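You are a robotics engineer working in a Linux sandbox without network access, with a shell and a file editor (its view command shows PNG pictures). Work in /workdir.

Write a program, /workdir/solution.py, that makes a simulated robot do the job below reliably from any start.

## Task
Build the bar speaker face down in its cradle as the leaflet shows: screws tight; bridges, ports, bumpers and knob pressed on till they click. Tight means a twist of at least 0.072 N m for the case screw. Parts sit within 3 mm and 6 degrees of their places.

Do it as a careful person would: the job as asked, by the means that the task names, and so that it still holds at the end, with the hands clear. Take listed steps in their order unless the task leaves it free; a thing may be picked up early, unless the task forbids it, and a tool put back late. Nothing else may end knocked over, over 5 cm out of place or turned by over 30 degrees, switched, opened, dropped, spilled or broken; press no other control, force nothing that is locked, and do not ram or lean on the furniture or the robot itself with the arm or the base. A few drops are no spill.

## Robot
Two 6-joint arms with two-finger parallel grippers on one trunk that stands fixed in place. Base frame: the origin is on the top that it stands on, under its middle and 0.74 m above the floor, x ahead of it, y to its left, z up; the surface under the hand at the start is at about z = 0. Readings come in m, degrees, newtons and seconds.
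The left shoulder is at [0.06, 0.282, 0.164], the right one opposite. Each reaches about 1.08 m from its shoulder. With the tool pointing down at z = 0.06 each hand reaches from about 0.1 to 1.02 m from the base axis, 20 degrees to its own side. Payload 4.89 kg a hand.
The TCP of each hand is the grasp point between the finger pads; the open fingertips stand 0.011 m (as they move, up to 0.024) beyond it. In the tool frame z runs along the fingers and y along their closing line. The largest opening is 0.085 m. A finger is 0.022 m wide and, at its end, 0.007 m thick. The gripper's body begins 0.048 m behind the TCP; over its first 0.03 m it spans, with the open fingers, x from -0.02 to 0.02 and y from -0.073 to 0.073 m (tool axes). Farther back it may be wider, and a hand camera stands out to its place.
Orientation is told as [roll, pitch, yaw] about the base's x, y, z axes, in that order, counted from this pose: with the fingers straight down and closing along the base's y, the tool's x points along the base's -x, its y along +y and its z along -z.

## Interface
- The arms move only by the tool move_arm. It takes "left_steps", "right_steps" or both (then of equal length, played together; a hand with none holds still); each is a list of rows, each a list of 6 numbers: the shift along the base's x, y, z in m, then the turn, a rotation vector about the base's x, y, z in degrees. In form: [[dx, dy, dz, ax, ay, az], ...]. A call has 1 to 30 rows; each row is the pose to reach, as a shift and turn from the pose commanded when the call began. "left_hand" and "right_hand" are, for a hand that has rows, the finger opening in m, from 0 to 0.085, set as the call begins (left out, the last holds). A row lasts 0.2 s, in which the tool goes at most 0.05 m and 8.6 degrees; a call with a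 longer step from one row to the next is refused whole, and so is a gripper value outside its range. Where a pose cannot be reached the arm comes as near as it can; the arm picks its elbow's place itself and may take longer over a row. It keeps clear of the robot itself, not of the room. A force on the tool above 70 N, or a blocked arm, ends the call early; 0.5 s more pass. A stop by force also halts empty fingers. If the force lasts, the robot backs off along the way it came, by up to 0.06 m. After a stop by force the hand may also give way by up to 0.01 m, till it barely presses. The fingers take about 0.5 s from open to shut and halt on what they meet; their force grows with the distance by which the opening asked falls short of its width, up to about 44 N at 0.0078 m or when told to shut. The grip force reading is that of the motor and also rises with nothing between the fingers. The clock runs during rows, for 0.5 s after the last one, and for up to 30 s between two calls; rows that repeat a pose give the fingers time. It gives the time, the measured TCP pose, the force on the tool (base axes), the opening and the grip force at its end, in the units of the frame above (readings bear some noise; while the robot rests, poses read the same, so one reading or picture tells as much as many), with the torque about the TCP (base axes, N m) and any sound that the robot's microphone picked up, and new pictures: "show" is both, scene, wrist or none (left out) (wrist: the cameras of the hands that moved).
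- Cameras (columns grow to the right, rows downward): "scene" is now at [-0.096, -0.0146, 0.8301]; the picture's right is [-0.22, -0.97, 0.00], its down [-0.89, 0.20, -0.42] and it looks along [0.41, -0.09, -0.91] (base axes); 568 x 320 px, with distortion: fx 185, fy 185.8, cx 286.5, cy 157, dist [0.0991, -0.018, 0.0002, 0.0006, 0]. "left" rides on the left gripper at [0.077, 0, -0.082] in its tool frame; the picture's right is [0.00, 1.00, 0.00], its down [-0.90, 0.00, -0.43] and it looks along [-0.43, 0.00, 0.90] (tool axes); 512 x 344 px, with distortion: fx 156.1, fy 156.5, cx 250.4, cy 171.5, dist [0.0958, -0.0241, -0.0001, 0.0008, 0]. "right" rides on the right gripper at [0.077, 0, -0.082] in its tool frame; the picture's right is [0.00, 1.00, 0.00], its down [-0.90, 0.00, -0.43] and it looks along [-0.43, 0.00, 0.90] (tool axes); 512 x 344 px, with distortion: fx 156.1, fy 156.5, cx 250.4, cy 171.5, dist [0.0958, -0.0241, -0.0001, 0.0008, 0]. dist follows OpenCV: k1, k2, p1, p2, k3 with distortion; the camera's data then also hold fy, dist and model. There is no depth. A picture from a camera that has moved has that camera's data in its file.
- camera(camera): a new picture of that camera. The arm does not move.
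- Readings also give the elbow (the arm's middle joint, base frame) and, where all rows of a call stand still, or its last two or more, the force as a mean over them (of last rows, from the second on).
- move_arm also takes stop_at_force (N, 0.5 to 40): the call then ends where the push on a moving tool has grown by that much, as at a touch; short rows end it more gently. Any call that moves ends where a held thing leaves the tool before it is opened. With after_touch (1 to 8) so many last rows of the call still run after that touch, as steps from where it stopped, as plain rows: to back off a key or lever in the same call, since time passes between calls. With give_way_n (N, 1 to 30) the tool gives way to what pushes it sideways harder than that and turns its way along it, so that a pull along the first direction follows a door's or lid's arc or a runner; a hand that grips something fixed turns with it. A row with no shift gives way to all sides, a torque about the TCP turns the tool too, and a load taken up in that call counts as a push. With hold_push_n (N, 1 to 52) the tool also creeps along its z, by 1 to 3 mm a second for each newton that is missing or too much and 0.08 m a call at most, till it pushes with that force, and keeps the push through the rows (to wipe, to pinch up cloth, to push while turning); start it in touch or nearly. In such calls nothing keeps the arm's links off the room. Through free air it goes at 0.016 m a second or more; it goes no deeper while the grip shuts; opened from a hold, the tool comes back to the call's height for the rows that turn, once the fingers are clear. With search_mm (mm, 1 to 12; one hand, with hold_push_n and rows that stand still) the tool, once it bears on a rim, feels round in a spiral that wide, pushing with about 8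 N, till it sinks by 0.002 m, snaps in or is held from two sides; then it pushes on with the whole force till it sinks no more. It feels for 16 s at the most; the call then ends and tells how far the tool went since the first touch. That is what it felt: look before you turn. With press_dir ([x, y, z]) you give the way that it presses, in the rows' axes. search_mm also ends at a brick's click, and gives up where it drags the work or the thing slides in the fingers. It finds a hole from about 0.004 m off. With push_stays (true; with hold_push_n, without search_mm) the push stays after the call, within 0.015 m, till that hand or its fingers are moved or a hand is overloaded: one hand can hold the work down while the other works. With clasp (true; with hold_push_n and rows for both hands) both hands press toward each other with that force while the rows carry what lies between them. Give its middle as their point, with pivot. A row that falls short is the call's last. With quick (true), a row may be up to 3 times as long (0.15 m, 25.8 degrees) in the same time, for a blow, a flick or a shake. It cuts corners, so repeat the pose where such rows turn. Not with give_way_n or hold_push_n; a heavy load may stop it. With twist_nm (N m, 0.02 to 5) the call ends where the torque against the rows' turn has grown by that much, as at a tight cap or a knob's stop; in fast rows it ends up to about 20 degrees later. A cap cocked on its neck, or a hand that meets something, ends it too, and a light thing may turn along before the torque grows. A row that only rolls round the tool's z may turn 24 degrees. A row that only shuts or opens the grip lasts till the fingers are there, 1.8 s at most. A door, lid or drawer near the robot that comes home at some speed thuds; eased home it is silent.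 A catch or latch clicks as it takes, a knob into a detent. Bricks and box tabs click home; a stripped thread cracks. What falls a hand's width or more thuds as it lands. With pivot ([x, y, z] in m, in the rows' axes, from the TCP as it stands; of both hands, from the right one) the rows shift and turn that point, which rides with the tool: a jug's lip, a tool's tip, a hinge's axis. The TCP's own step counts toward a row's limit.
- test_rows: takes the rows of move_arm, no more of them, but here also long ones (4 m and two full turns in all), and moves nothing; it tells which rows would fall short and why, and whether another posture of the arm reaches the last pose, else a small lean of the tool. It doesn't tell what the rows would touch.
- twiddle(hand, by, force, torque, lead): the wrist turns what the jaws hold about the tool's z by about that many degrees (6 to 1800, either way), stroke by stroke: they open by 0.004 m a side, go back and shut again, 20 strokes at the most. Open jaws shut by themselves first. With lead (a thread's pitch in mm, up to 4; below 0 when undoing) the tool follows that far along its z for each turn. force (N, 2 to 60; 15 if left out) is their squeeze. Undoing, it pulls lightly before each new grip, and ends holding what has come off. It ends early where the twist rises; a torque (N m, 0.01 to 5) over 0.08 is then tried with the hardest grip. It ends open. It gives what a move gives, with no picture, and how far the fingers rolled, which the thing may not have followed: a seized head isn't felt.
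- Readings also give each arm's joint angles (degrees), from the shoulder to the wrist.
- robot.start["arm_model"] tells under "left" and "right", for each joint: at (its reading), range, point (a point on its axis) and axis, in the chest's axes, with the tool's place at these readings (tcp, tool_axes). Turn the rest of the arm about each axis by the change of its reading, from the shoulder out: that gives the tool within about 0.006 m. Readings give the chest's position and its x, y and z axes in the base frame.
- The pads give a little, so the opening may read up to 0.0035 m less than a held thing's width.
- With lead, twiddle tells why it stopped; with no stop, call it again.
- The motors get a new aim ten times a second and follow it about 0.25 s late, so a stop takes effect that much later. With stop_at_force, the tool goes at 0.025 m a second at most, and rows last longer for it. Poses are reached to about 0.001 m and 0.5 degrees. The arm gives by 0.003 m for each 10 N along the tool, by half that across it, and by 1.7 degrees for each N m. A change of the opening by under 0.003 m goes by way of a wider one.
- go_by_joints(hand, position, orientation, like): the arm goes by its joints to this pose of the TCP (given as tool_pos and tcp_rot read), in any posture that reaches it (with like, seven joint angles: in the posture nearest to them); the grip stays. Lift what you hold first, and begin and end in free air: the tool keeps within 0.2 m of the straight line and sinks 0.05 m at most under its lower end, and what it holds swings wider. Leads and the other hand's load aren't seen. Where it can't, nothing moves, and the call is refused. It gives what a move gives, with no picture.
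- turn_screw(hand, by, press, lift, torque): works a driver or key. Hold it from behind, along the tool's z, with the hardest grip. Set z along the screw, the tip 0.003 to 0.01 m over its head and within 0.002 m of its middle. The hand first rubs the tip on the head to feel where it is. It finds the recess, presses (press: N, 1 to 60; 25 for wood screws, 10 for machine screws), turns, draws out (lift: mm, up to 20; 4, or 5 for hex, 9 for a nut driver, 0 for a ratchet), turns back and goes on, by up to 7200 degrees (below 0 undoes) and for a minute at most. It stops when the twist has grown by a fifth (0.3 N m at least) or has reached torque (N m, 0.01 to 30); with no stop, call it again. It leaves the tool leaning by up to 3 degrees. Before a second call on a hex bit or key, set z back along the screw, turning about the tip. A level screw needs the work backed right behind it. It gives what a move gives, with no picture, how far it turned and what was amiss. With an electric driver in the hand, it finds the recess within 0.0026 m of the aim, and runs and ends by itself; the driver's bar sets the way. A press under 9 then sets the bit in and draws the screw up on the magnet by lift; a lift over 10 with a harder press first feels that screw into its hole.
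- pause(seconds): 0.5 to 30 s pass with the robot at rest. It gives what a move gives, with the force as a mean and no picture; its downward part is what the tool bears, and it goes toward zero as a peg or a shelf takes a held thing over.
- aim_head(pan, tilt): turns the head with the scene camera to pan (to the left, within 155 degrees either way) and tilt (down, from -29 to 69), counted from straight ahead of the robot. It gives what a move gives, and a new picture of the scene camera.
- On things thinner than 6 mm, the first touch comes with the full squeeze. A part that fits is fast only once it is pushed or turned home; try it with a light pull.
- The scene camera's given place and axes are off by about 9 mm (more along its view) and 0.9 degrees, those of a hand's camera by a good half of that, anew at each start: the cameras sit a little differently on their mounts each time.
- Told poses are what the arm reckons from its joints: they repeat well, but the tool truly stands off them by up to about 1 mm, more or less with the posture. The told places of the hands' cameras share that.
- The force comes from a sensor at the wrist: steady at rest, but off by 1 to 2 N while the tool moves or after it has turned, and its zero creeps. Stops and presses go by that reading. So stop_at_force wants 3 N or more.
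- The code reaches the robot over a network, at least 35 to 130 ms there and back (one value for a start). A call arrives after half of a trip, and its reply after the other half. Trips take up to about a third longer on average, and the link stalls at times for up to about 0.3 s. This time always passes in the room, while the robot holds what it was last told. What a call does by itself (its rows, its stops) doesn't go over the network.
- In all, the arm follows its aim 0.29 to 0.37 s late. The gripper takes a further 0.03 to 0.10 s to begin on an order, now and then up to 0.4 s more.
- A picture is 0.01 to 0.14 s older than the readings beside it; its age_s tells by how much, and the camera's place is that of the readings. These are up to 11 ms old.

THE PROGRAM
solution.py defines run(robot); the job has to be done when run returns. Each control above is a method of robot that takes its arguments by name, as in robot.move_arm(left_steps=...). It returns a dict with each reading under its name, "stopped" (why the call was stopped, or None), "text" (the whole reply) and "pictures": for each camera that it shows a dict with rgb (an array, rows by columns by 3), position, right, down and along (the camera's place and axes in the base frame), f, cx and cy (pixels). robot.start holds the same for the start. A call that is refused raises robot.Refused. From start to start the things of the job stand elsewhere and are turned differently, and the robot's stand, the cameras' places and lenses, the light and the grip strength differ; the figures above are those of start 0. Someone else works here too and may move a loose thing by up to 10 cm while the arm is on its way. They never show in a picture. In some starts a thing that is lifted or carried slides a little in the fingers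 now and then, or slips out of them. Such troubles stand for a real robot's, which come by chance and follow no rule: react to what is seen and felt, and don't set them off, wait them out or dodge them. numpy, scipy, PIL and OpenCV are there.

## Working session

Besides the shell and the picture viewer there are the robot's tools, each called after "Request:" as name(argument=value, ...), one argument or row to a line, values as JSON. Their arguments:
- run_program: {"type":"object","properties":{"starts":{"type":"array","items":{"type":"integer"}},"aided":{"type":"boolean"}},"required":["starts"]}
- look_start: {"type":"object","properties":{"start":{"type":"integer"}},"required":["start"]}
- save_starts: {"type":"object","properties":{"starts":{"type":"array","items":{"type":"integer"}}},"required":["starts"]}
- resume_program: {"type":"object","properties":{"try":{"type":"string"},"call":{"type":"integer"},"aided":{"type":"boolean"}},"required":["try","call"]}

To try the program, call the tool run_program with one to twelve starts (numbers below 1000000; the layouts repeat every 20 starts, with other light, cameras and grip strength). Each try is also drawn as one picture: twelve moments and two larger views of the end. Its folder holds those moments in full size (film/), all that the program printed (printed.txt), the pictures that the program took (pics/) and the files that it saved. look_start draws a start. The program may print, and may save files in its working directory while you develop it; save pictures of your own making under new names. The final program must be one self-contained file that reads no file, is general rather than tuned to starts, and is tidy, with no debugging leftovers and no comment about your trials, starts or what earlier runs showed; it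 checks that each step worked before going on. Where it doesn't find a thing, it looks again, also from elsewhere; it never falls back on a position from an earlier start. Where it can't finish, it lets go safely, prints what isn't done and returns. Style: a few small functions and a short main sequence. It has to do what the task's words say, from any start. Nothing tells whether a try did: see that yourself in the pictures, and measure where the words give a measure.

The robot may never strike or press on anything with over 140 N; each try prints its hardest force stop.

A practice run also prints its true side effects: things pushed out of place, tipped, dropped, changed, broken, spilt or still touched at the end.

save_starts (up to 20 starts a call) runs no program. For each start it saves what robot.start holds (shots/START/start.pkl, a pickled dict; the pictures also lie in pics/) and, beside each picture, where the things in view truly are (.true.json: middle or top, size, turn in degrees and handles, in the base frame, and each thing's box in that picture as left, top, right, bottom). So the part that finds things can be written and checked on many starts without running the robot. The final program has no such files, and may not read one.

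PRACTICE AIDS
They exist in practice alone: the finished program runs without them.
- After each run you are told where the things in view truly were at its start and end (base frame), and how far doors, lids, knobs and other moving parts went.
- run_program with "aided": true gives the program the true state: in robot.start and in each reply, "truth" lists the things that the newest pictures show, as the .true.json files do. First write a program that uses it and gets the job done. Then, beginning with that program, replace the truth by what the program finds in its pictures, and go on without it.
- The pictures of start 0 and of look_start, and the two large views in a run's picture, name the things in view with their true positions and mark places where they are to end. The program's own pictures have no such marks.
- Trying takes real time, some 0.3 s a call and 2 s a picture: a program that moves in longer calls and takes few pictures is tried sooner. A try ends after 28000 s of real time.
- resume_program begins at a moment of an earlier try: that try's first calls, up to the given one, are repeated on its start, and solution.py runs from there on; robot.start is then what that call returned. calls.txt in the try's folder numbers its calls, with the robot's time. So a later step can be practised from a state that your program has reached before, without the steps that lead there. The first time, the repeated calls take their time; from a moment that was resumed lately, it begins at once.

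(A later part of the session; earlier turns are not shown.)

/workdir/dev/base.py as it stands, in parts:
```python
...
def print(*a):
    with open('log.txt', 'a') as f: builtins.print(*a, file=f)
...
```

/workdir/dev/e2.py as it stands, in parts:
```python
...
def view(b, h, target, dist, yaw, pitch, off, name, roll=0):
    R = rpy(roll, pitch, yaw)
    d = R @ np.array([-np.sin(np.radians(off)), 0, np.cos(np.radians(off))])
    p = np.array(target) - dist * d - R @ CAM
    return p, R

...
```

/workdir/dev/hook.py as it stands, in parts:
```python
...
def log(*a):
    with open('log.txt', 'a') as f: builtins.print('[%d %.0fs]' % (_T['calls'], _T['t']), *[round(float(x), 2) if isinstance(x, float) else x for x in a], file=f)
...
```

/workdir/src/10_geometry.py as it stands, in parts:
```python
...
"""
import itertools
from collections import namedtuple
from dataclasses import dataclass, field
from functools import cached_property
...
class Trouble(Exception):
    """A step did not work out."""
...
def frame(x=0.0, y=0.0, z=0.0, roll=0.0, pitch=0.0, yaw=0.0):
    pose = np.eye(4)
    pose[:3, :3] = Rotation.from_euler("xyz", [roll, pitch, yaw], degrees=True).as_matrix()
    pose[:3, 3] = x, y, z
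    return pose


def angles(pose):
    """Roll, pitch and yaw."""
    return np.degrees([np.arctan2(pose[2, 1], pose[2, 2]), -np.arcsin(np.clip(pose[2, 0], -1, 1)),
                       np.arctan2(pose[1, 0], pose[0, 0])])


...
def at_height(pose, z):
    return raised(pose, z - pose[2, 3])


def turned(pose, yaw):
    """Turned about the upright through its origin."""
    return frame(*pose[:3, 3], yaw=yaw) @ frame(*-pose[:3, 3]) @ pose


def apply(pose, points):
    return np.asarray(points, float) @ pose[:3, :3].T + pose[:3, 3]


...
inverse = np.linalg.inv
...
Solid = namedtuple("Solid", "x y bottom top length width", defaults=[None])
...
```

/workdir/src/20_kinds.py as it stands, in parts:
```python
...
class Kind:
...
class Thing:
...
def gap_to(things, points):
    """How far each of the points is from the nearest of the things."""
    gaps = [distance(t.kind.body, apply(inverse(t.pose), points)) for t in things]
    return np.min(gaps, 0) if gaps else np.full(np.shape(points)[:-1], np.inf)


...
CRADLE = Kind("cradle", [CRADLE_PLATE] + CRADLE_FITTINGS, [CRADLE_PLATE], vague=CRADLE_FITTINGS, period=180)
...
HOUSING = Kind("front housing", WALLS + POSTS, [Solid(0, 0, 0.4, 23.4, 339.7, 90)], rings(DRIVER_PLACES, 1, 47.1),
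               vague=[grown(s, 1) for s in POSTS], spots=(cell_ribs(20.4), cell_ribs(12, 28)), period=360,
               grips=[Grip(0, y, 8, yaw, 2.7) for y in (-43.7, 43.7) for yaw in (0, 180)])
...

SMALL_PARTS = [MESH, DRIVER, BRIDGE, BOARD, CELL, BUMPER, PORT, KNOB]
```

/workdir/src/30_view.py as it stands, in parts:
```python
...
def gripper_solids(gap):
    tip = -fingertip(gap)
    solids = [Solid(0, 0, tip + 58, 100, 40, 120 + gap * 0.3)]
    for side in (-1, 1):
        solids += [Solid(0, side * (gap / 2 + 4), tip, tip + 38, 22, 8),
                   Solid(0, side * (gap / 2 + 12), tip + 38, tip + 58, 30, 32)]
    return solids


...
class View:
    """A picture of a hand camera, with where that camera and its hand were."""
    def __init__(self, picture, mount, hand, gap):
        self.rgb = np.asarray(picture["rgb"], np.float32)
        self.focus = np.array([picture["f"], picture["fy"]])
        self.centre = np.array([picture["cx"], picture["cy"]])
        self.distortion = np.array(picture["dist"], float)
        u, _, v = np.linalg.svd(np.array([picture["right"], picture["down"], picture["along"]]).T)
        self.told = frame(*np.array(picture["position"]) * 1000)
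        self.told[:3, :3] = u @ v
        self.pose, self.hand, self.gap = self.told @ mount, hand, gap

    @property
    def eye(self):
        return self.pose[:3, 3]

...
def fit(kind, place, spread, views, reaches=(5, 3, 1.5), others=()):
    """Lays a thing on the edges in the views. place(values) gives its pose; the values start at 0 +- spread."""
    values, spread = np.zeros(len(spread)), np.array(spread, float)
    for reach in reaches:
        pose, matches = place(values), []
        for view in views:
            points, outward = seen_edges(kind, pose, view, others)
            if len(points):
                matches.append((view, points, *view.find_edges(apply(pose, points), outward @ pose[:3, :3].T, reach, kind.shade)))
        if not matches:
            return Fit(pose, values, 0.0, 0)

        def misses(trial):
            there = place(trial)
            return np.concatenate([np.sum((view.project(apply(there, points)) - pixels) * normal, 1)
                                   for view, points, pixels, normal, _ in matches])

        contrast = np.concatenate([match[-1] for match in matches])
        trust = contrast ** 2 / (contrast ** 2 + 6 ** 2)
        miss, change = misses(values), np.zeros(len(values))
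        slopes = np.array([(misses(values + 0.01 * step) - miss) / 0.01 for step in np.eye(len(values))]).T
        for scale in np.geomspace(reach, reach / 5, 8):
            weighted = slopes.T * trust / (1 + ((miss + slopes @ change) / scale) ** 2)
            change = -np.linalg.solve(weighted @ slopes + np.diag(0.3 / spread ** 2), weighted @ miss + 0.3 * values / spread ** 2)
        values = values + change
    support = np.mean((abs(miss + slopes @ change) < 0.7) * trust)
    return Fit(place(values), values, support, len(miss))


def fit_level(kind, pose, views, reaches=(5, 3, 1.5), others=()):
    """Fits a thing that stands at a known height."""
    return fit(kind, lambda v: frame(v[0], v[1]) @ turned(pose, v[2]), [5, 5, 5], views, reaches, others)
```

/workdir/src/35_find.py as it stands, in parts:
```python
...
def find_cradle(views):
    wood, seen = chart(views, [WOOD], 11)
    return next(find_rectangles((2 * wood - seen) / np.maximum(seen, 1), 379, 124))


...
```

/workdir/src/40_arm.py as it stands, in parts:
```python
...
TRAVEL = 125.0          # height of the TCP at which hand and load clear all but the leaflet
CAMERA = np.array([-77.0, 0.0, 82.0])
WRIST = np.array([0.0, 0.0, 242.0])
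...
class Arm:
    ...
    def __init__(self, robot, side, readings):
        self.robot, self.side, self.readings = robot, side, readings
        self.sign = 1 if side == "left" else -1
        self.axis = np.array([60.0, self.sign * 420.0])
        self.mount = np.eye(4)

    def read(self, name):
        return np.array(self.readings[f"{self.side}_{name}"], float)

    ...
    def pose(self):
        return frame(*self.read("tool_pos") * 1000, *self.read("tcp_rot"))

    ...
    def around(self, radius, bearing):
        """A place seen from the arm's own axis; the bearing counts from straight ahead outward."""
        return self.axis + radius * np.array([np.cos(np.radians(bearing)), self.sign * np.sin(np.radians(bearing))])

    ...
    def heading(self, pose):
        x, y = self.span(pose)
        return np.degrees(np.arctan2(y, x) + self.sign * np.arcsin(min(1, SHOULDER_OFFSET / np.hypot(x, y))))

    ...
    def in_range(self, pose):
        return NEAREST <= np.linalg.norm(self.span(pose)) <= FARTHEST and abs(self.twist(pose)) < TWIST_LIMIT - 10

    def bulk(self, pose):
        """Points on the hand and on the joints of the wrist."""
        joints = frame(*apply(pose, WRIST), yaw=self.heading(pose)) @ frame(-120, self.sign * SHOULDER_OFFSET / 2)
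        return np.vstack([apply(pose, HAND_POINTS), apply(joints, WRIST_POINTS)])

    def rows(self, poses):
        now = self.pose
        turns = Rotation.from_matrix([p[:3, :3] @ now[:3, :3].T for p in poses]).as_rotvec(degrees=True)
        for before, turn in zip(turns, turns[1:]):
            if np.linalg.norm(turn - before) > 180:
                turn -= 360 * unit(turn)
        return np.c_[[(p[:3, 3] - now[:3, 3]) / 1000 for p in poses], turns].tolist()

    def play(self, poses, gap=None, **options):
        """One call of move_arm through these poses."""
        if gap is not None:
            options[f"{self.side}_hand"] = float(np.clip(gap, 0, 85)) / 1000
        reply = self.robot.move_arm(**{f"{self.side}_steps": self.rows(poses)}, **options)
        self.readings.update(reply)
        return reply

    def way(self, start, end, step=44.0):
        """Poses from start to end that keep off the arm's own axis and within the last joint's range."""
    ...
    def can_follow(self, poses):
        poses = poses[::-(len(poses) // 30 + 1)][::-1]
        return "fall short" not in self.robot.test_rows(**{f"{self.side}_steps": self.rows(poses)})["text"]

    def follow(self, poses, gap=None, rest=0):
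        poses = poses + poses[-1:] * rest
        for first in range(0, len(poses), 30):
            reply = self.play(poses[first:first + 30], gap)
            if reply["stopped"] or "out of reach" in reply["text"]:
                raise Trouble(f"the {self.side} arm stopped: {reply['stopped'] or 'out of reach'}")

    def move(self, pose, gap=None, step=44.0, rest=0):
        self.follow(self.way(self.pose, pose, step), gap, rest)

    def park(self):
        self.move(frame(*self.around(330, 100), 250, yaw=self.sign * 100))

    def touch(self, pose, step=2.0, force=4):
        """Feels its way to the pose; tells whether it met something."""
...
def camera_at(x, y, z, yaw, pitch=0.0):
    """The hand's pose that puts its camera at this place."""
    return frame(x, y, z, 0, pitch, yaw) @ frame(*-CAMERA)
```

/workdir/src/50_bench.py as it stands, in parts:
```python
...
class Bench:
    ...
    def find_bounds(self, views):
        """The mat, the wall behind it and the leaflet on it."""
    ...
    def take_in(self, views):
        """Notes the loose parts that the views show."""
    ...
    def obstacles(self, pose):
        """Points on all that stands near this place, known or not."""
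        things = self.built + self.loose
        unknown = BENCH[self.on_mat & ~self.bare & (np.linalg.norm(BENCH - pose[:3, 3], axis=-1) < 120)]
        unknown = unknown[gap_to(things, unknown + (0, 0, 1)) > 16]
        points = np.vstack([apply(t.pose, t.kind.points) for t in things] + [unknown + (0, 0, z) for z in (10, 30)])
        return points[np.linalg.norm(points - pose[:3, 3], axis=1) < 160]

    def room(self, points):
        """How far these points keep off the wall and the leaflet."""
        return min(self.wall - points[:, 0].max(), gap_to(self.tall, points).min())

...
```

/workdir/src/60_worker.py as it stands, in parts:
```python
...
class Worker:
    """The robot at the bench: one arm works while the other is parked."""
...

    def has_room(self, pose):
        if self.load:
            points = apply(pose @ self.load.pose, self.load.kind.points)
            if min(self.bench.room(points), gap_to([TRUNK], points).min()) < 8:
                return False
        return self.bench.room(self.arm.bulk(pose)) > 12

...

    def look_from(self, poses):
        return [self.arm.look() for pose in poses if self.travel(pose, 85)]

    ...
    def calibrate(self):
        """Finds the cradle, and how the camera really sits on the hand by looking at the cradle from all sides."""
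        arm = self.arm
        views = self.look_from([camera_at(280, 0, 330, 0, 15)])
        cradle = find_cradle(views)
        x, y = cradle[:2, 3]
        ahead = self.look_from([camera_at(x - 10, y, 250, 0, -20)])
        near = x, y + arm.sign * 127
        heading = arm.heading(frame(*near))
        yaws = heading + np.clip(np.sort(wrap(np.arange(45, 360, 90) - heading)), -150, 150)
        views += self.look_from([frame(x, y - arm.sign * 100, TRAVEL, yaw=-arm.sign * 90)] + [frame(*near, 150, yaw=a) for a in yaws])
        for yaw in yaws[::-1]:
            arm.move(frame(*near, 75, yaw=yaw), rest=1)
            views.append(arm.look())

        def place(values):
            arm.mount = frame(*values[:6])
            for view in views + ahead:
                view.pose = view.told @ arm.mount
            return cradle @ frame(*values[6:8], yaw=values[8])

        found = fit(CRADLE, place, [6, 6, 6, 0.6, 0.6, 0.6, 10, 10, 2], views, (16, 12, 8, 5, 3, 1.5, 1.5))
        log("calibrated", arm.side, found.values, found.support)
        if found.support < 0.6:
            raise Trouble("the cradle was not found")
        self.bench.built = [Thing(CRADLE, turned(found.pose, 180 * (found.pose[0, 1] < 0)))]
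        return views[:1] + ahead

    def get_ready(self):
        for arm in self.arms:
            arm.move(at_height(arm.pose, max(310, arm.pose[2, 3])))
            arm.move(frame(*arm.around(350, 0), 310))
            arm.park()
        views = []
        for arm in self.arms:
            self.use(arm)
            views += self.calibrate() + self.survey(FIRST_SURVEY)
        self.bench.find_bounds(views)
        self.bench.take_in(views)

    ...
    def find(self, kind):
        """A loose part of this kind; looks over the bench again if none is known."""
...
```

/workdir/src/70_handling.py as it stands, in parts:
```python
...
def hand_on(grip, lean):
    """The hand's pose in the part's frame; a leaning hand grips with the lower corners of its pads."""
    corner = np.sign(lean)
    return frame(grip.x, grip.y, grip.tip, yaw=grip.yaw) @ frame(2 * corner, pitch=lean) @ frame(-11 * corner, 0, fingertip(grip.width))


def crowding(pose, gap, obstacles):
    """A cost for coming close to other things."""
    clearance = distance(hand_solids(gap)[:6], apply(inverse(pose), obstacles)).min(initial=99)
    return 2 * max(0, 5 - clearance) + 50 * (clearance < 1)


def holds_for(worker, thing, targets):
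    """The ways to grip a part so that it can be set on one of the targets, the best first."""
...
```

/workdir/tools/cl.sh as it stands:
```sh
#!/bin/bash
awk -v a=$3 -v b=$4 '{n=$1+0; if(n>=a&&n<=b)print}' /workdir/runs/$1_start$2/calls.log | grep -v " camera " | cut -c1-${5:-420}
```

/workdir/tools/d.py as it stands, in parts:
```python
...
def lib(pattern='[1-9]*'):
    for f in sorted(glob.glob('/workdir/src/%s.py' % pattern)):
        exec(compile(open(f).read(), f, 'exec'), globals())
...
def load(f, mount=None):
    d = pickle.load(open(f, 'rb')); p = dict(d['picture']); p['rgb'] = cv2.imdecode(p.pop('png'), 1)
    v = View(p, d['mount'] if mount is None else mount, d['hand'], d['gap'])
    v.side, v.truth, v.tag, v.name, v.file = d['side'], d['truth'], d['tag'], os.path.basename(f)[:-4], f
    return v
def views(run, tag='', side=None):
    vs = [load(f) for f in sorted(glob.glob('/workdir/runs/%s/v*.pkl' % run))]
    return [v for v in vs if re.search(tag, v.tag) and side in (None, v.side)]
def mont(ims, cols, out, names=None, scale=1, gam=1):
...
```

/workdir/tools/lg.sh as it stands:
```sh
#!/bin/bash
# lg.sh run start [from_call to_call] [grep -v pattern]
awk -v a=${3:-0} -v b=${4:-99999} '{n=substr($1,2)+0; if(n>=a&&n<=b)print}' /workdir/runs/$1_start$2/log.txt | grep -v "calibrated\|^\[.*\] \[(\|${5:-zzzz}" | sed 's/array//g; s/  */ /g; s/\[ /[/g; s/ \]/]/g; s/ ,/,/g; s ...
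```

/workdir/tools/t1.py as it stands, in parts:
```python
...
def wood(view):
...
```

View /workdir/v/a.png

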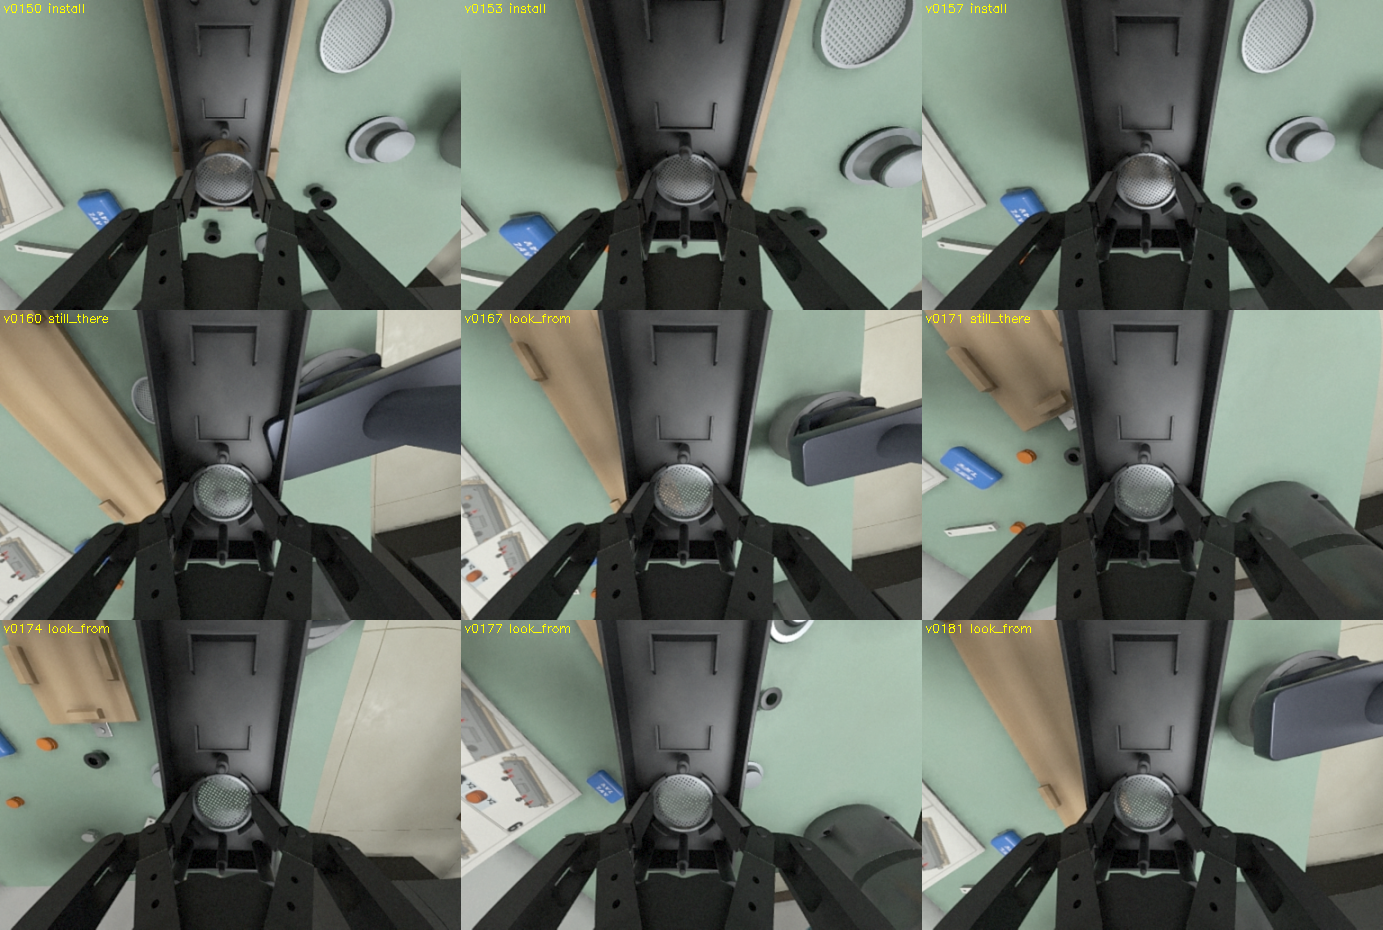

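```bash
cd /workdir/tools; cat > t11.py <<'EOF'
from d import *
ims=[];N=[]
for n in (143,146,185,188,206,209,164,167):
    v=load('/workdir/runs/011_start1/v%04d.pkl'%n)
    m=inverse(v.hand)@v.told
    print(n, m[:3,3], angles(m), v.gap)
    ims.append(v.rgb[130:300,165:335]); N.append(n)
mont(ims,4,'a',N,2,0.6)
EOF
python t11.py; cd ..; tools/cl.sh 011 1 139 147 200
```

```text
143 [-75.04   0.37  80.47] [154.47  -0.04  89.93] 20.0
146 [-76.49   1.93  80.2 ] [154.53  -0.07  89.95] 20.0
185 [-75.02   0.13  80.76] [154.43  -0.01  89.96] 40.0
188 [-76.84   1.7   80.57] [154.57  -0.12  89.93] 40.0
206 [-74.95   0.27  80.7 ] [154.39  -0.08  90.01] 25.6
209 [-76.77   2.02  80.64] [154.55  -0.06  89.96] 25.6
164 [-77.11   1.98  80.6 ] [154.53  -0.08  90.  ] 37.199999999999996
167 [-76.82   1.51  80.96] [154.58  -0.09  90.01] 37.199999999999996
139 188.5 l  grip<pick_up {'steps': 2, 'hand': 0.034} [0.3576,0.2193,0.0757]|[0.0,-0.4,-10.8]|F[-1.1,3.0,-3.1]|mean force: [-1.08,2.77,-3.26]|M[-0.47,-0.19,-0.06]|gap0.034|G0.1
140 191.1 l  touch<pick_up {'steps': 9, 'stop_at_force': 4} [0.3578,0.221,0.0363]|[0.0,0.1,-10.8]|F[-0.1,-0.3,0.4]|M[0.05,0.01,0.01]|gap0.034|G0.1
141 192.4 l  touch<pick_up {'steps': 3, 'stop_at_force': 4} [0.3566,0.2202,0.0298]|[0.0,0.2,-10.8]|F[0.4,0.6,-0.3]|M[-0.08,0.06,-0.01]|gap0.034|G0.1
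142 193.7 l  grip<pick_up {'steps': 2, 'hand': 0.011} [0.3577,0.2201,0.0299]|[0.0,0.1,-10.8]|F[0.4,0.3,-0.4]|mean force: [0.31,0.57,-0.17]|M[-0.01,0.04,-0.01]|gap0.02|G33.5
144 193.7 l test_rows can_follow<travel {'steps': 15} every row is in reach
145 197.8 l  travel<carry {'steps': 15} [0.297,-0.1051,0.0929]|[-0.1,0.0,-89.8]|F[0.5,-2.8,2.6]|M[0.42,0.07,0.06]|gap0.02|G33.6
147 200.2 l  touch<install {'steps': 8, 'stop_at_force': 4} [0.2987,-0.1056,0.0587]|[-0.1,0.0,-90.3]|F[0.5,0.5,-0.2]|M[-0.05,0.06,-0.02]|gap0.02|G34.2
```

View /workdir/v/a.png

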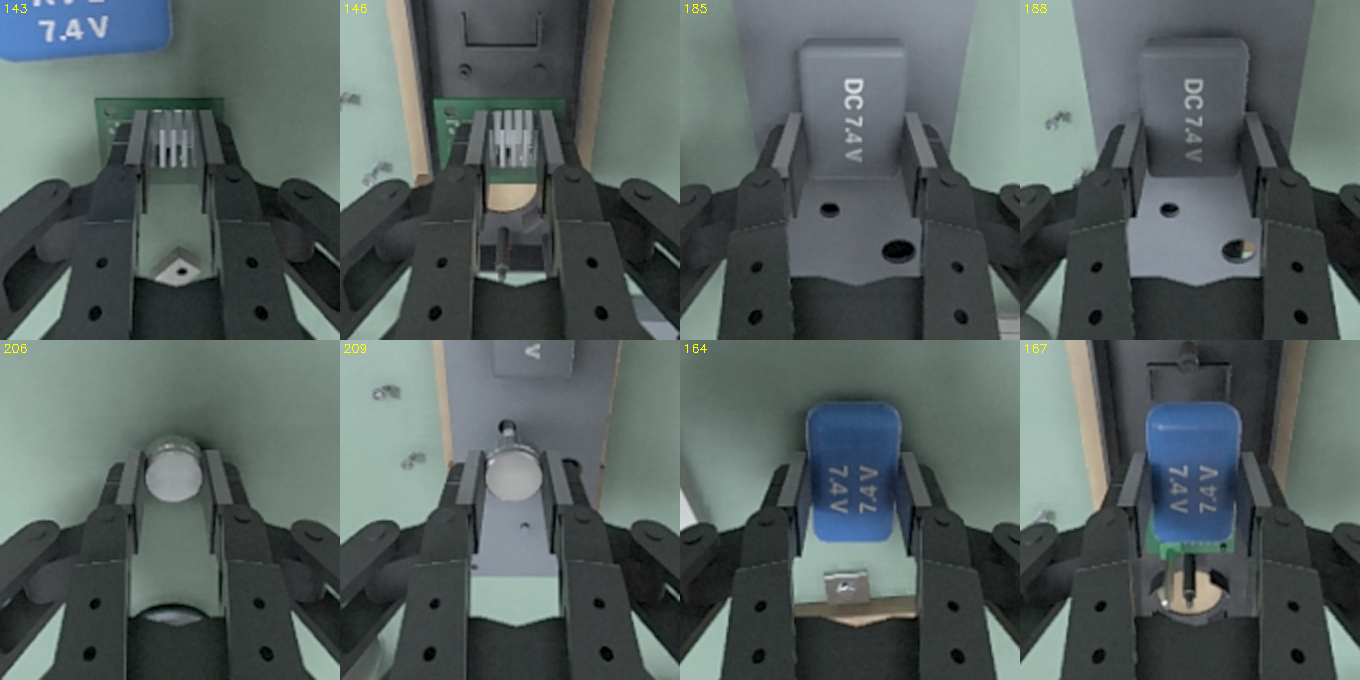

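```bash
cd /workdir/tools; cat > t11.py <<'EOF'
from d import *
for s in range(8):
  for side in ('left','right'):
    vs=views('011_start%d'%s,'',side)
    A=np.vstack([np.c_[v.hand[:3,:3],np.eye(3)] for v in vs]); y=np.concatenate([v.told[:3,3]-v.hand[:3,3] for v in vs])
    x=np.linalg.lstsq(A,y,rcond=None)[0]; r=(A@x-y).reshape(-1,3)
    R=Rotation.from_matrix([v.hand[:3,:3].T@v.told[:3,:3] for v in vs]); d=(R*R.mean().inv()).as_rotvec(degrees=True)
    print(s,side,len(vs),'in hand',x[:3],'world',x[3:],'res',r.std(0),'rot',R.mean().as_euler('xyz',degrees=True),d.std(0))
EOF
python t11.py
```

```text
0 left 40 in hand [-76.91  -0.    81.6 ] world [ 1.43 -0.17 -0.78] res [0.19 0.13 0.16] rot [154.51  -0.04  89.95] [0.05 0.05 0.03]
0 right 52 in hand [-76.85   0.    81.39] world [-0.12  0.2   0.68] res [0.17 0.19 0.17] rot [154.48   0.    89.95] [0.06 0.04 0.08]
1 left 48 in hand [-76.9    0.02  81.63] world [ 1.9  -0.07 -1.06] res [0.18 0.15 0.16] rot [154.5   -0.06  89.97] [0.06 0.08 0.03]
1 right 18 in hand [-76.8   -0.05  81.48] world [-0.12  0.32  0.8 ] res [0.14 0.18 0.17] rot [154.47   0.01  89.96] [0.08 0.07 0.03]
2 left 24 in hand [-76.93   0.05  81.39] world [ 1.83  0.03 -0.76] res [0.18 0.13 0.2 ] rot [154.49  -0.01  89.99] [0.05 0.05 0.04]
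2 right 17 in hand [-76.92   0.06  81.75] world [-0.14  0.22  0.5 ] res [0.19 0.16 0.17] rot [154.48   0.02  89.99] [0.05 0.05 0.04]
3 left 38 in hand [-76.92  -0.06  81.5 ] world [-0.37  1.5  -0.79] res [0.16 0.15 0.2 ] rot [154.52   0.04  90.07] [0.06 0.06 0.05]
3 right 18 in hand [-76.94   0.01  81.64] world [-0.16 -0.23  0.49] res [0.18 0.15 0.16] rot [154.54   0.02  90.04] [0.06 0.06 0.04]
4 left 36 in hand [-76.86  -0.02  81.3 ] world [-1.15  1.22 -0.62] res [0.16 0.17 0.14] rot [154.52   0.    90.  ] [0.07 0.05 0.03]
4 right 24 in hand [-76.88  -0.    81.67] world [-0.12 -0.3   0.55] res [0.12 0.1  0.15] rot [154.54  -0.01  90.  ] [0.06 0.05 0.03]
5 left 48 in hand [-76.9   -0.    81.73] world [ 1.6   0.44 -1.04] res [0.18 0.16 0.16] rot [154.5   -0.03  89.95] [0.05 0.05 0.03]
5 right 18 in hand [-76.87   0.02  81.27] world [-0.18  0.22  0.8 ] res [0.13 0.18 0.19] rot [154.49  -0.01  89.95] [0.06 0.06 0.04]
6 left 24 in hand [-76.81   0.05  81.48] world [ 0.58 -1.28 -0.69] res [0.17 0.14 0.17] rot [154.54  -0.01  89.96] [0.04 0.04 0.04]
6 right 20 in hand [-76.96  -0.02  81.64] world [0.2  0.19 0.42] res [0.16 0.17 0.13] rot [154.51  -0.03  89.97] [0.04 0.04 0.04]
7 left 37 in hand [-76.92  -0.02  81.51] world [-1.37  1.38 -0.97] res [0.14 0.14 0.15] rot [154.53   0.01  89.99] [0.03 0.03 0.04]
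7 right 18 in hand [-76.88   0.08  81.91] world [-0.12 -0.38  0.4 ] res [0.16 0.16 0.16] rot [154.53   0.    90.  ] [0.04 0.04 0.03]
```

```bash
cd /workdir/tools; cat > t11.py <<'EOF'
from d import *
from t1 import wood
NOM=frame(-76.9,0,81.6,154.5,0,90)
for s in (0,1,3,4,5):
  for side in ('left','right'):
    out=[]
    for mode in (0,1):
        vs=views('010_start%d'%s,'first|cal',side); c0=wood(vs[0])
        if mode:
            for v in vs: v.told=v.hand@NOM
        def place(x):
            for v in vs: v.pose = v.told @ frame(*x[:6])
            return c0 @ frame(x[6], x[7], x[9], yaw=x[8])
        f=fit(CRADLE, place, [6, 6, 6, .6, .6, .6, 10, 10, 2, .01], vs, (16, 12, 8, 5, 3, 1.5, 1.5))
        e=np.array([fit(CRADLE,lambda x:f.pose@frame(*x[:3],yaw=x[3]),[2,2,2,2],[v],(1.5,1.5)).values for v in vs[1:]])
        out.append('%.3f %s %s'%(f.support,e.std(0),f.pose[:2,3]))
    print(s,side,*out)
EOF
python t11.py
```

```text
0 left 0.944 [0.12 0.09 0.17 0.04] [291.37 -80.07] 0.918 [0.11 0.15 0.23 0.04] [289.67 -80.05]
0 right 0.952 [0.32 0.22 0.35 0.05] [290.81 -79.76] 0.954 [0.28 0.16 0.22 0.06] [290.61 -80.16]
1 left 0.940 [0.13 0.14 0.13 0.02] [292.   -79.86] 0.945 [0.18 0.19 0.26 0.04] [289.73 -79.99]
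1 right 0.952 [0.17 0.14 0.3  0.04] [290.52 -79.71] 0.952 [0.13 0.14 0.19 0.04] [290.49 -80.21]
3 left 0.963 [0.16 0.12 0.26 0.03] [289.22  21.27] 0.957 [0.17 0.06 0.2  0.03] [289.9   20.01]
3 right 0.958 [0.21 0.18 0.13 0.04] [288.67  19.47] 0.948 [0.21 0.19 0.27 0.06] [289.13  19.87]
4 left 0.908 [0.26 0.15 0.41 0.04] [288.08  71.37] 0.908 [0.22 0.15 0.29 0.05] [289.22  70.21]
4 right 0.965 [0.14 0.07 0.16 0.04] [290.07  69.78] 0.961 [0.12 0.22 0.23 0.05] [290.45  70.19]
5 left 0.941 [0.22 0.13 0.2  0.03] [291.8  -29.57] 0.944 [0.11 0.15 0.2  0.04] [289.92 -30.06]
5 right 0.954 [0.13 0.16 0.13 0.04] [289.84 -29.67] 0.950 [0.21 0.13 0.17 0.02] [289.68 -30.13]
```

```bash
cd /workdir; grep -ho "|[a-z][a-z ]*:* [^|]*" runs/011_*/calls.log | grep -v "mean force" | sed 's/[0-9.-]\+/N/g' | sort | uniq -c | sort -rn | cut -c1-260 | head -30; tools/lg.sh 011 5 205 222 "seen\|gripped"; tools/cl.sh 011 1 213 216 330;  tools/lg.sh 011 2 120 135; tools/lg.sh 011 6 125 160
```

```text
     58 |stops so far: N
     58 |hardest press of base,trunk or arm so far: N N
     27 |stops so far: N,the hardest at N N
     22 |stopped in row N (left hand): TOUCH
     11 |the left tool went since the first touch: [N,N,N]
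     10 |stopped in row N (left hand): it sank and bears again,or is held from two sides; the commanded pose is now the measured one
      3 |the right upper arm leant on something,up to N N
      3 |strokes: N
      3 |stopped in row N (right hand): the force on the tool passed its limit at N N (the readings are from after the stop); the commanded pose is now the measured one
      3 |fingers rolled: N
      2 |stopped in row N (right hand): TOUCH
      2 |stopped in row N (left hand): the held thing left the tool; the commanded pose is now the measured one
      1 |stopped: it turns too hard,or the strokes slip,at about N N m
      1 |stopped in row N (right hand): the held thing left the tool; the commanded pose is now the measured one
      1 |stopped in row N (right hand): the arm was blocked (upper arm on something outside); the commanded pose is now the measured one
      1 |heard: thud
      1 |heard: snap
[206 296s] in hand ([-0.09 0.74 0.18 -1.43 -0.] 0.76 28)
[209 300s] at seat 25.6 ([-0.51 1.9 -1.81 3.11 -0.01] 0.79 32)
[209 300s] host [1.11 0.89 0.06] 0.843542 94 [0.1 -0.1 -89.7]
[210 302s] above [0.02 0.11 14.] [0.1 0.5 -0.13]
[211 304s] touch True [0.22 0.21 10.8] [0.1 0.4 -0.13]
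[213 305s] press 8 [0.42 0.11 10.7] [0.1 0.4 -0.13] False
[214 307s] press 16 [0.82 -0.59 9.6] [0. -0.1 -0.23] False
[215 308s] press 28 [0.92 -0.09 2.1] [0.2 -0.2 -0.23] False
[216 310s] press 45 [1.02 -1.09 -4.] [0.1 -0.2 -0.23] False
[219 313s] placed [1.71 3.18 0.] 0.18616398 48
213 290.9 l  press<install {'steps': 4, 'hold_push_n': 8, 'press_dir': [0, 0, -1]} [0.2801,-0.1294,0.0972]|[0.2,0.4,-90.8]|F[-0.8,1.7,7.5]|mean force: [-0.86,1.51,6.86]|M[-0.01,0.04,-0.01]|gap0.0256|G42.7
214 292.5 l  press<install {'steps': 4, 'hold_push_n': 16, 'press_dir': [0, 0, -1]} [0.2801,-0.1299,0.0964]|[0.4,0.3,-90.7]|F[0.8,3.0,15.0]|mean force: [0.29,2.88,13.75]|M[-0.01,0.03,0.0]|gap0.0256|G42.0
215 294.0 l  press<install {'steps': 4, 'hold_push_n': 28, 'press_dir': [0, 0, -1]} [0.2797,-0.1305,0.0902]|[0.3,0.2,-90.8]|F[-1.3,1.5,19.7]|mean force: [-0.37,2.42,19.53]|M[0.05,0.13,0.01]|gap0.0252|G40.4
216 295.6 l  press<install {'steps': 4, 'hold_push_n': 45, 'press_dir': [0, 0, -1]} [0.2791,-0.13,0.0819]|[0.1,0.3,-90.8]|F[-5.7,7.0,43.8]|mean force: [-5.1,4.9,31.33]|M[0.25,0.35,-0.01]|gap0.0252|G40.5|heard: snap
[121 172s] placed [1.35 0.41 0.1] 0.9012406 76
[121 172s] ===== rear shell 0
[127 188s] hold rear shell [381.54 -445.22] right cost 12.5 [0. -0. -0.26] rank 0
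[128 188s] seen rear shell [-0.02 -0.29 -0.04] sup 0.87 219
[130 189s] seen rear shell [0.03 0.11 0.02] sup 0.79 153
[134 196s] gripped 40.0 [-0.36 0.31 0.3] [0.1 -0.1 0.08]
[135 196s] in hand ([0.26 0.35 -0.28 -0.13 -0.18] 0.81 86)
[126 181s] hold rear shell [342.95 -431.82] right cost 12.1 [0. -0. -4.78] rank 0
[127 181s] seen rear shell [-0.24 -0.12 -0.06] sup 0.89 221
[129 182s] seen rear shell [-2.05 1.87 -0.04] sup 0.35 156
[133 190s] gripped 31.2 [-0.16 1.03 -0.2] [-0.2 0.1 0.09]
[134 191s] TROUBLE the rear shell was missed
[135 192s] ===== rear shell 1
[137 194s] hold rear shell [340.65 -430.06] right cost 2.1 [0. -0. -4.89] rank 0
[138 194s] seen rear shell [4.62 1.41 0.11] sup 0.31 223
[140 196s] seen rear shell [0.87 -0.1 -0.09] sup 0.35 155
[144 202s] gripped 31.2 [0.61 0.39 -0.3] [-0.2 -0. 0.16]
[145 204s] TROUBLE the rear shell was missed
[146 205s] ===== rear shell 2
[148 207s] hold rear shell [346.14 -428.76] right cost 2.2 [0. -0. -4.86] rank 0
[149 207s] seen rear shell [-0.81 0.02 0.06] sup 0.35 221
[151 208s] seen rear shell [0.07 -0.11 -0.03] sup 0.36 156
[155 215s] gripped 31.2 [0.21 -0.26 0.3] [-0.1 0.5 -0.18]
[156 216s] TROUBLE the rear shell was missed
[157 217s] ===== bumper 0
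```

```bash
cd /workdir && tools/cl.sh 011 5 213 216 230; python - <<'EOF'
p='src/30_view.py'; s=open(p).read()
s=s.replace('''        u, _, v = np.linalg.svd(np.array([picture["right"], picture["down"], picture["along"]]).T)
        self.told = frame(*np.array(picture["position"]) * 1000)
        self.told[:3, :3] = u @ v
        self.pose, self.hand, self.gap = self.told @ mount, hand, gap
''','''        self.pose, self.hand, self.gap = hand @ mount, hand, gap
''')
s=s.replace('''        solids += [Solid(0, side * (gap / 2 + 4), tip, tip + 38, 22, 8),
                   Solid(0, side * (gap / 2 + 12), tip + 38, tip + 58, 30, 32)]''','''        solids += [Solid(0, side * (gap / 2 + 4), tip, tip + 17, 22, 8),
                   Solid(0, side * (gap / 2 + 6.5), tip + 17, tip + 38, 22, 13),
                   Solid(0, side * (gap / 2 + 12), tip + 38, tip + 58, 30, 32)]''')
s=s.replace("support = np.mean((abs(miss + slopes @ change) < 0.7) * trust)","support = np.mean((abs(miss + slopes @ change) < 0.7) * np.clip(contrast / 3 - 0.7, 0, 1))")
open(p,'w').write(s)

p='src/20_kinds.py'; s=open(p).read()
a=s.index('TRUNK = '); b=s.index('SMALL_PARTS = ')
s=s[:a]+'''MAST = Kind("mast", [Solid(0, 0, 0, 500, 90), Solid(0, 0, 100, 250, 170, 90)])
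SHOULDER = Kind("shoulder", [Solid(0, 0, 0, 230, 150), Solid(110, 0, 100, 250, 220, 125), Solid(135, 0, 250, 500, 130, 250)])

'''+s[b:]
open(p,'w').write(s)

p='src/40_arm.py'; s=open(p).read()
s=s.replace("CAMERA = np.array([-77.0, 0.0, 82.0])","HIGH = 330.0            # and at which they clear that too\nCAMERA = frame(-77, 0, 82, 154.5, 0, 90)")
s=s.replace("frame(*-CAMERA)","frame(*-CAMERA[:3, 3])")
s=s.replace("        self.mount = np.eye(4)\n","        self.mount, self.offset = CAMERA, np.zeros(3)\n        self.clicks = 0\n")
s=s.replace('return frame(*self.read("tool_pos") * 1000, *self.read("tcp_rot"))','return frame(*self.read("tool_pos") * 1000 + self.offset, *self.read("tcp_rot"))')
s=s.replace('''        self.readings.update(reply)
        return reply
''','''        self.readings.update(reply)
        self.clicks += len(re.findall("snap|click", "".join(re.findall("heard:.*", reply["text"]))))
        return reply
''')
s=s.replace('''    def rows(self, poses):''','''    def shoulder(self, pose):
        return Thing(SHOULDER, frame(*self.axis, yaw=self.heading(pose) - self.sign * 90))

    def rows(self, poses):''')
s=s.replace('''    def park(self):
        self.move(frame(*self.around(330, 100), 250, yaw=self.sign * 100))

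''','')
s=s.replace('''        self.mount, self.offset''','''        self.hub, self.parked = frame(*self.around(350, 0), 200), frame(*self.around(330, 100), 250, yaw=self.sign * 100)
        self.mount, self.offset''')
open(p,'w').write(s)
p='src/10_geometry.py'; s=open(p).read()
s=s.replace("import itertools\n","import itertools\nimport re\n")
open(p,'w').write(s)

p='src/60_worker.py'; s=open(p).read()
a=s.index('    def has_room'); b=s.index('    def look_from')
s=s[:a]+'''    def has_room(self, arm, pose, load=None):
        if load:
            points = apply(pose @ load.pose, load.kind.points)
            trunk = [Thing(MAST, frame())] + [a.shoulder(pose if a is arm else a.parked) for a in self.arms]
            if min(self.bench.room(points), gap_to(trunk, points).min()) < 8:
                return False
        return self.bench.room(arm.bulk(pose)) > 10

    def routes(self, arm, start, goal, load):
        """The ways with room to the goal: straight, by way of the cradle, or high over everything."""
        cradle = [t.pose for t in self.bench.built[:1]]
        for height, places in ((TRAVEL, []), (TRAVEL, cradle), (HIGH, []), (HIGH, [arm.hub])):
            ends = [at_height(p, max(p[2, 3], height)) for p in (start, goal)]
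            stops = [start, ends[0], *(frame(*place[:2, 3], p[2, 3], *angles(p)) for place in places for p in ends), ends[1], goal]
            route = [pose for a, b in zip(stops, stops[1:]) for pose in arm.way(a, b)]
            if all(pose[2, 3] < TRAVEL - 1 or self.has_room(arm, pose, load) for pose in route):
                yield route

    def travel(self, goal, gap=None, then=()):
        """Goes to the goal if it and the poses after it can be reached; tells whether it did."""
        arm = self.arm
        if all(arm.in_range(pose) and self.has_room(arm, pose, self.load) for pose in [goal, *then]):
            for route in self.routes(arm, arm.pose, goal, self.load):
                if arm.can_follow(route + list(then)):
                    arm.follow(route, gap, rest=1)
                    return True
        return False

    def use(self, arm):
        if arm is not self.arm:
            if self.arm:
                if not self.travel(self.arm.hub):
                    raise Trouble(f"the {self.arm.side} arm finds no way back")
                self.arm.move(self.arm.parked)
            self.arm = arm
            if arm:
                arm.move(arm.hub)

'''+s[b:]
s=s.replace("arm.mount = frame(*values[:6])","arm.mount = CAMERA @ frame(*values[:6])").replace("view.pose = view.told @ arm.mount","view.pose = view.hand @ arm.mount")
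s=s.replace('''        self.bench.built = [Thing(CRADLE, turned(found.pose, 180 * (found.pose[0, 1] < 0)))]
''','''        self.bench.built = self.bench.built or [Thing(CRADLE, turned(found.pose, 180 * (found.pose[0, 1] < 0)))]
        arm.offset = (self.bench.built[0].pose - found.pose)[:3, 3]
''')
s=s.replace('''            arm.move(at_height(arm.pose, max(310, arm.pose[2, 3])))
            arm.move(frame(*arm.around(350, 0), 310))
            arm.park()
''','''            for pose in (at_height(arm.pose, HIGH), at_height(arm.hub, HIGH), arm.parked):
                arm.move(pose)
''')
open(p,'w').write(s)

p='tools/d.py'; s=open(p).read()
s=s.replace("    v = View(p, d['mount'] if mount is None else mount, d['hand'], d['gap'])","    m = d['mount'] if mount is None else mount\n    v = View(p, m if abs(m[0, 3]) > 30 else CAMERA @ m, d['hand'], d['gap'])")
s=s.replace("lib()\n","log = lambda *a: None\nlib()\n",1)
s+='''
def mock(run):
    """a Worker with the bench of that run's first survey"""
    class R: start = {}
    w = Worker(R); vs = views(run); n = int(re.search(r'\\[(\\d+) \\d+s\\] =====', open('/workdir/runs/%s/log.txt' % run).read()).group(1))
    vs = [v for v in vs if int(v.name[1:]) <= n]
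    mounts = {v.side: inverse(v.hand) @ v.pose for v in vs}
    for v in vs: v.pose = v.hand @ mounts[v.side]
    c = fit_level(CRADLE, find_cradle(vs[:1]), vs[:10], (12, 8, 5, 3, 1.5)).pose
    w.bench.built = [Thing(CRADLE, turned(c, 180 * (c[0, 1] < 0)))]
    vs = [v for v in vs if v.eye[2] > 240]
    w.bench.find_bounds(vs); w.bench.take_in(vs); w.arm = w.arms[1]; w.views = vs
    return w
'''
open(p,'w').write(s)
EOF
cd tools; cat > t11.py <<'EOF'
from d import *
w=mock('011_start7'); print(w.bench.wall, w.bench.tall[0].pose[:2,3], angles(w.bench.tall[0].pose))
t=w.find(HOUSING); t0=time.time()
for h in holds_for(w,t,[w.bench.built[0].pose])[:10]:
    p=t.pose@hand_on(h.grip,h.lean)
    print('%.1f'%h.cost,h.arm.side,h.grip,h.lean,w.bench.room(h.arm.bulk(p)),crowding(p,17,w.bench.obstacles(t.pose)), w.bench.room(h.arm.bulk(at_height(p,125))))
print(time.time()-t0)
EOF
python t11.py
```

```text
213 305.3 l  press<install {'steps': 4, 'hold_push_n': 8, 'press_dir': [0, 0, -1]} [0.282,-0.076,0.0963]|[0.1,0.4,-90.2]|F[-0.8,1.3,7.7]|mean force: [-0.75,1.4,7.05]|M[0.04,0.04,0.0]|gap0.0256|G26.8
214 306.8 l  press<install {'steps': 4, 'hold_push_n': 16, 'press_dir': [0, 0, -1]} [0.2824,-0.0767,0.0952]|[0.0,-0.1,-90.3]|F[-1.3,3.0,13.7]|mean force: [-1.5,2.62,12.68]|M[0.1,0.07,0.0]|gap0.0253|G26.1
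215 308.3 l  press<install {'steps': 4, 'hold_push_n': 28, 'press_dir': [0, 0, -1]} [0.2825,-0.0762,0.0877]|[0.2,-0.2,-90.3]|F[-0.4,3.1,18.9]|mean force: [-0.53,2.87,17.21]|M[0.12,0.09,-0.01]|gap0.0253|G25.7
216 309.8 l  press<install {'steps': 4, 'hold_push_n': 45, 'press_dir': [0, 0, -1]} [0.2826,-0.0772,0.0816]|[0.1,-0.2,-90.3]|F[-4.7,8.0,43.7]|mean force: [-3.25,5.99,33.78]|M[0.24,0.23,0.0]|gap0.025|G25.5
744.0 [631.02 119.56] [  0.    -0.   -89.98]
71.3 left Grip(x=0, y=-43.7, tip=8, yaw=0, width=2.7) 0 55.62118068710794 67.70279812092213 86.06662929024168
71.8 left Grip(x=0, y=43.7, tip=8, yaw=0, width=2.7) 0 -2.92171450368744 67.74406079900166 30.738285496312557
72.1 left Grip(x=0, y=-43.7, tip=8, yaw=180, width=2.7) 0 55.62118068710794 67.70279812092201 86.06662929024174
72.4 left Grip(x=0, y=43.7, tip=8, yaw=180, width=2.7) 0 -2.92171450368744 67.74406079900166 30.738285496312557
82.0 right Grip(x=0, y=-43.7, tip=8, yaw=180, width=2.7) 0 55.62118068710794 67.70279812092201 86.06662929024174
82.5 right Grip(x=0, y=43.7, tip=8, yaw=180, width=2.7) 0 -2.92171450368744 67.74406079900166 30.738285496312557
82.8 right Grip(x=0, y=-43.7, tip=8, yaw=0, width=2.7) 0 55.62118068710794 67.70279812092213 86.06662929024168
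83.2 right Grip(x=0, y=43.7, tip=8, yaw=0, width=2.7) 0 -2.92171450368744 67.74406079900166 30.738285496312557
90.4 left Grip(x=0, y=43.7, tip=8, yaw=180, width=2.7) 32 -2.432812391421578 62.446852140322676 26.417421096122567
90.6 left Grip(x=0, y=-43.7, tip=8, yaw=0, width=2.7) 32 51.97191876740237 62.40558946224314 83.34119627698067
0.07342720031738281
```

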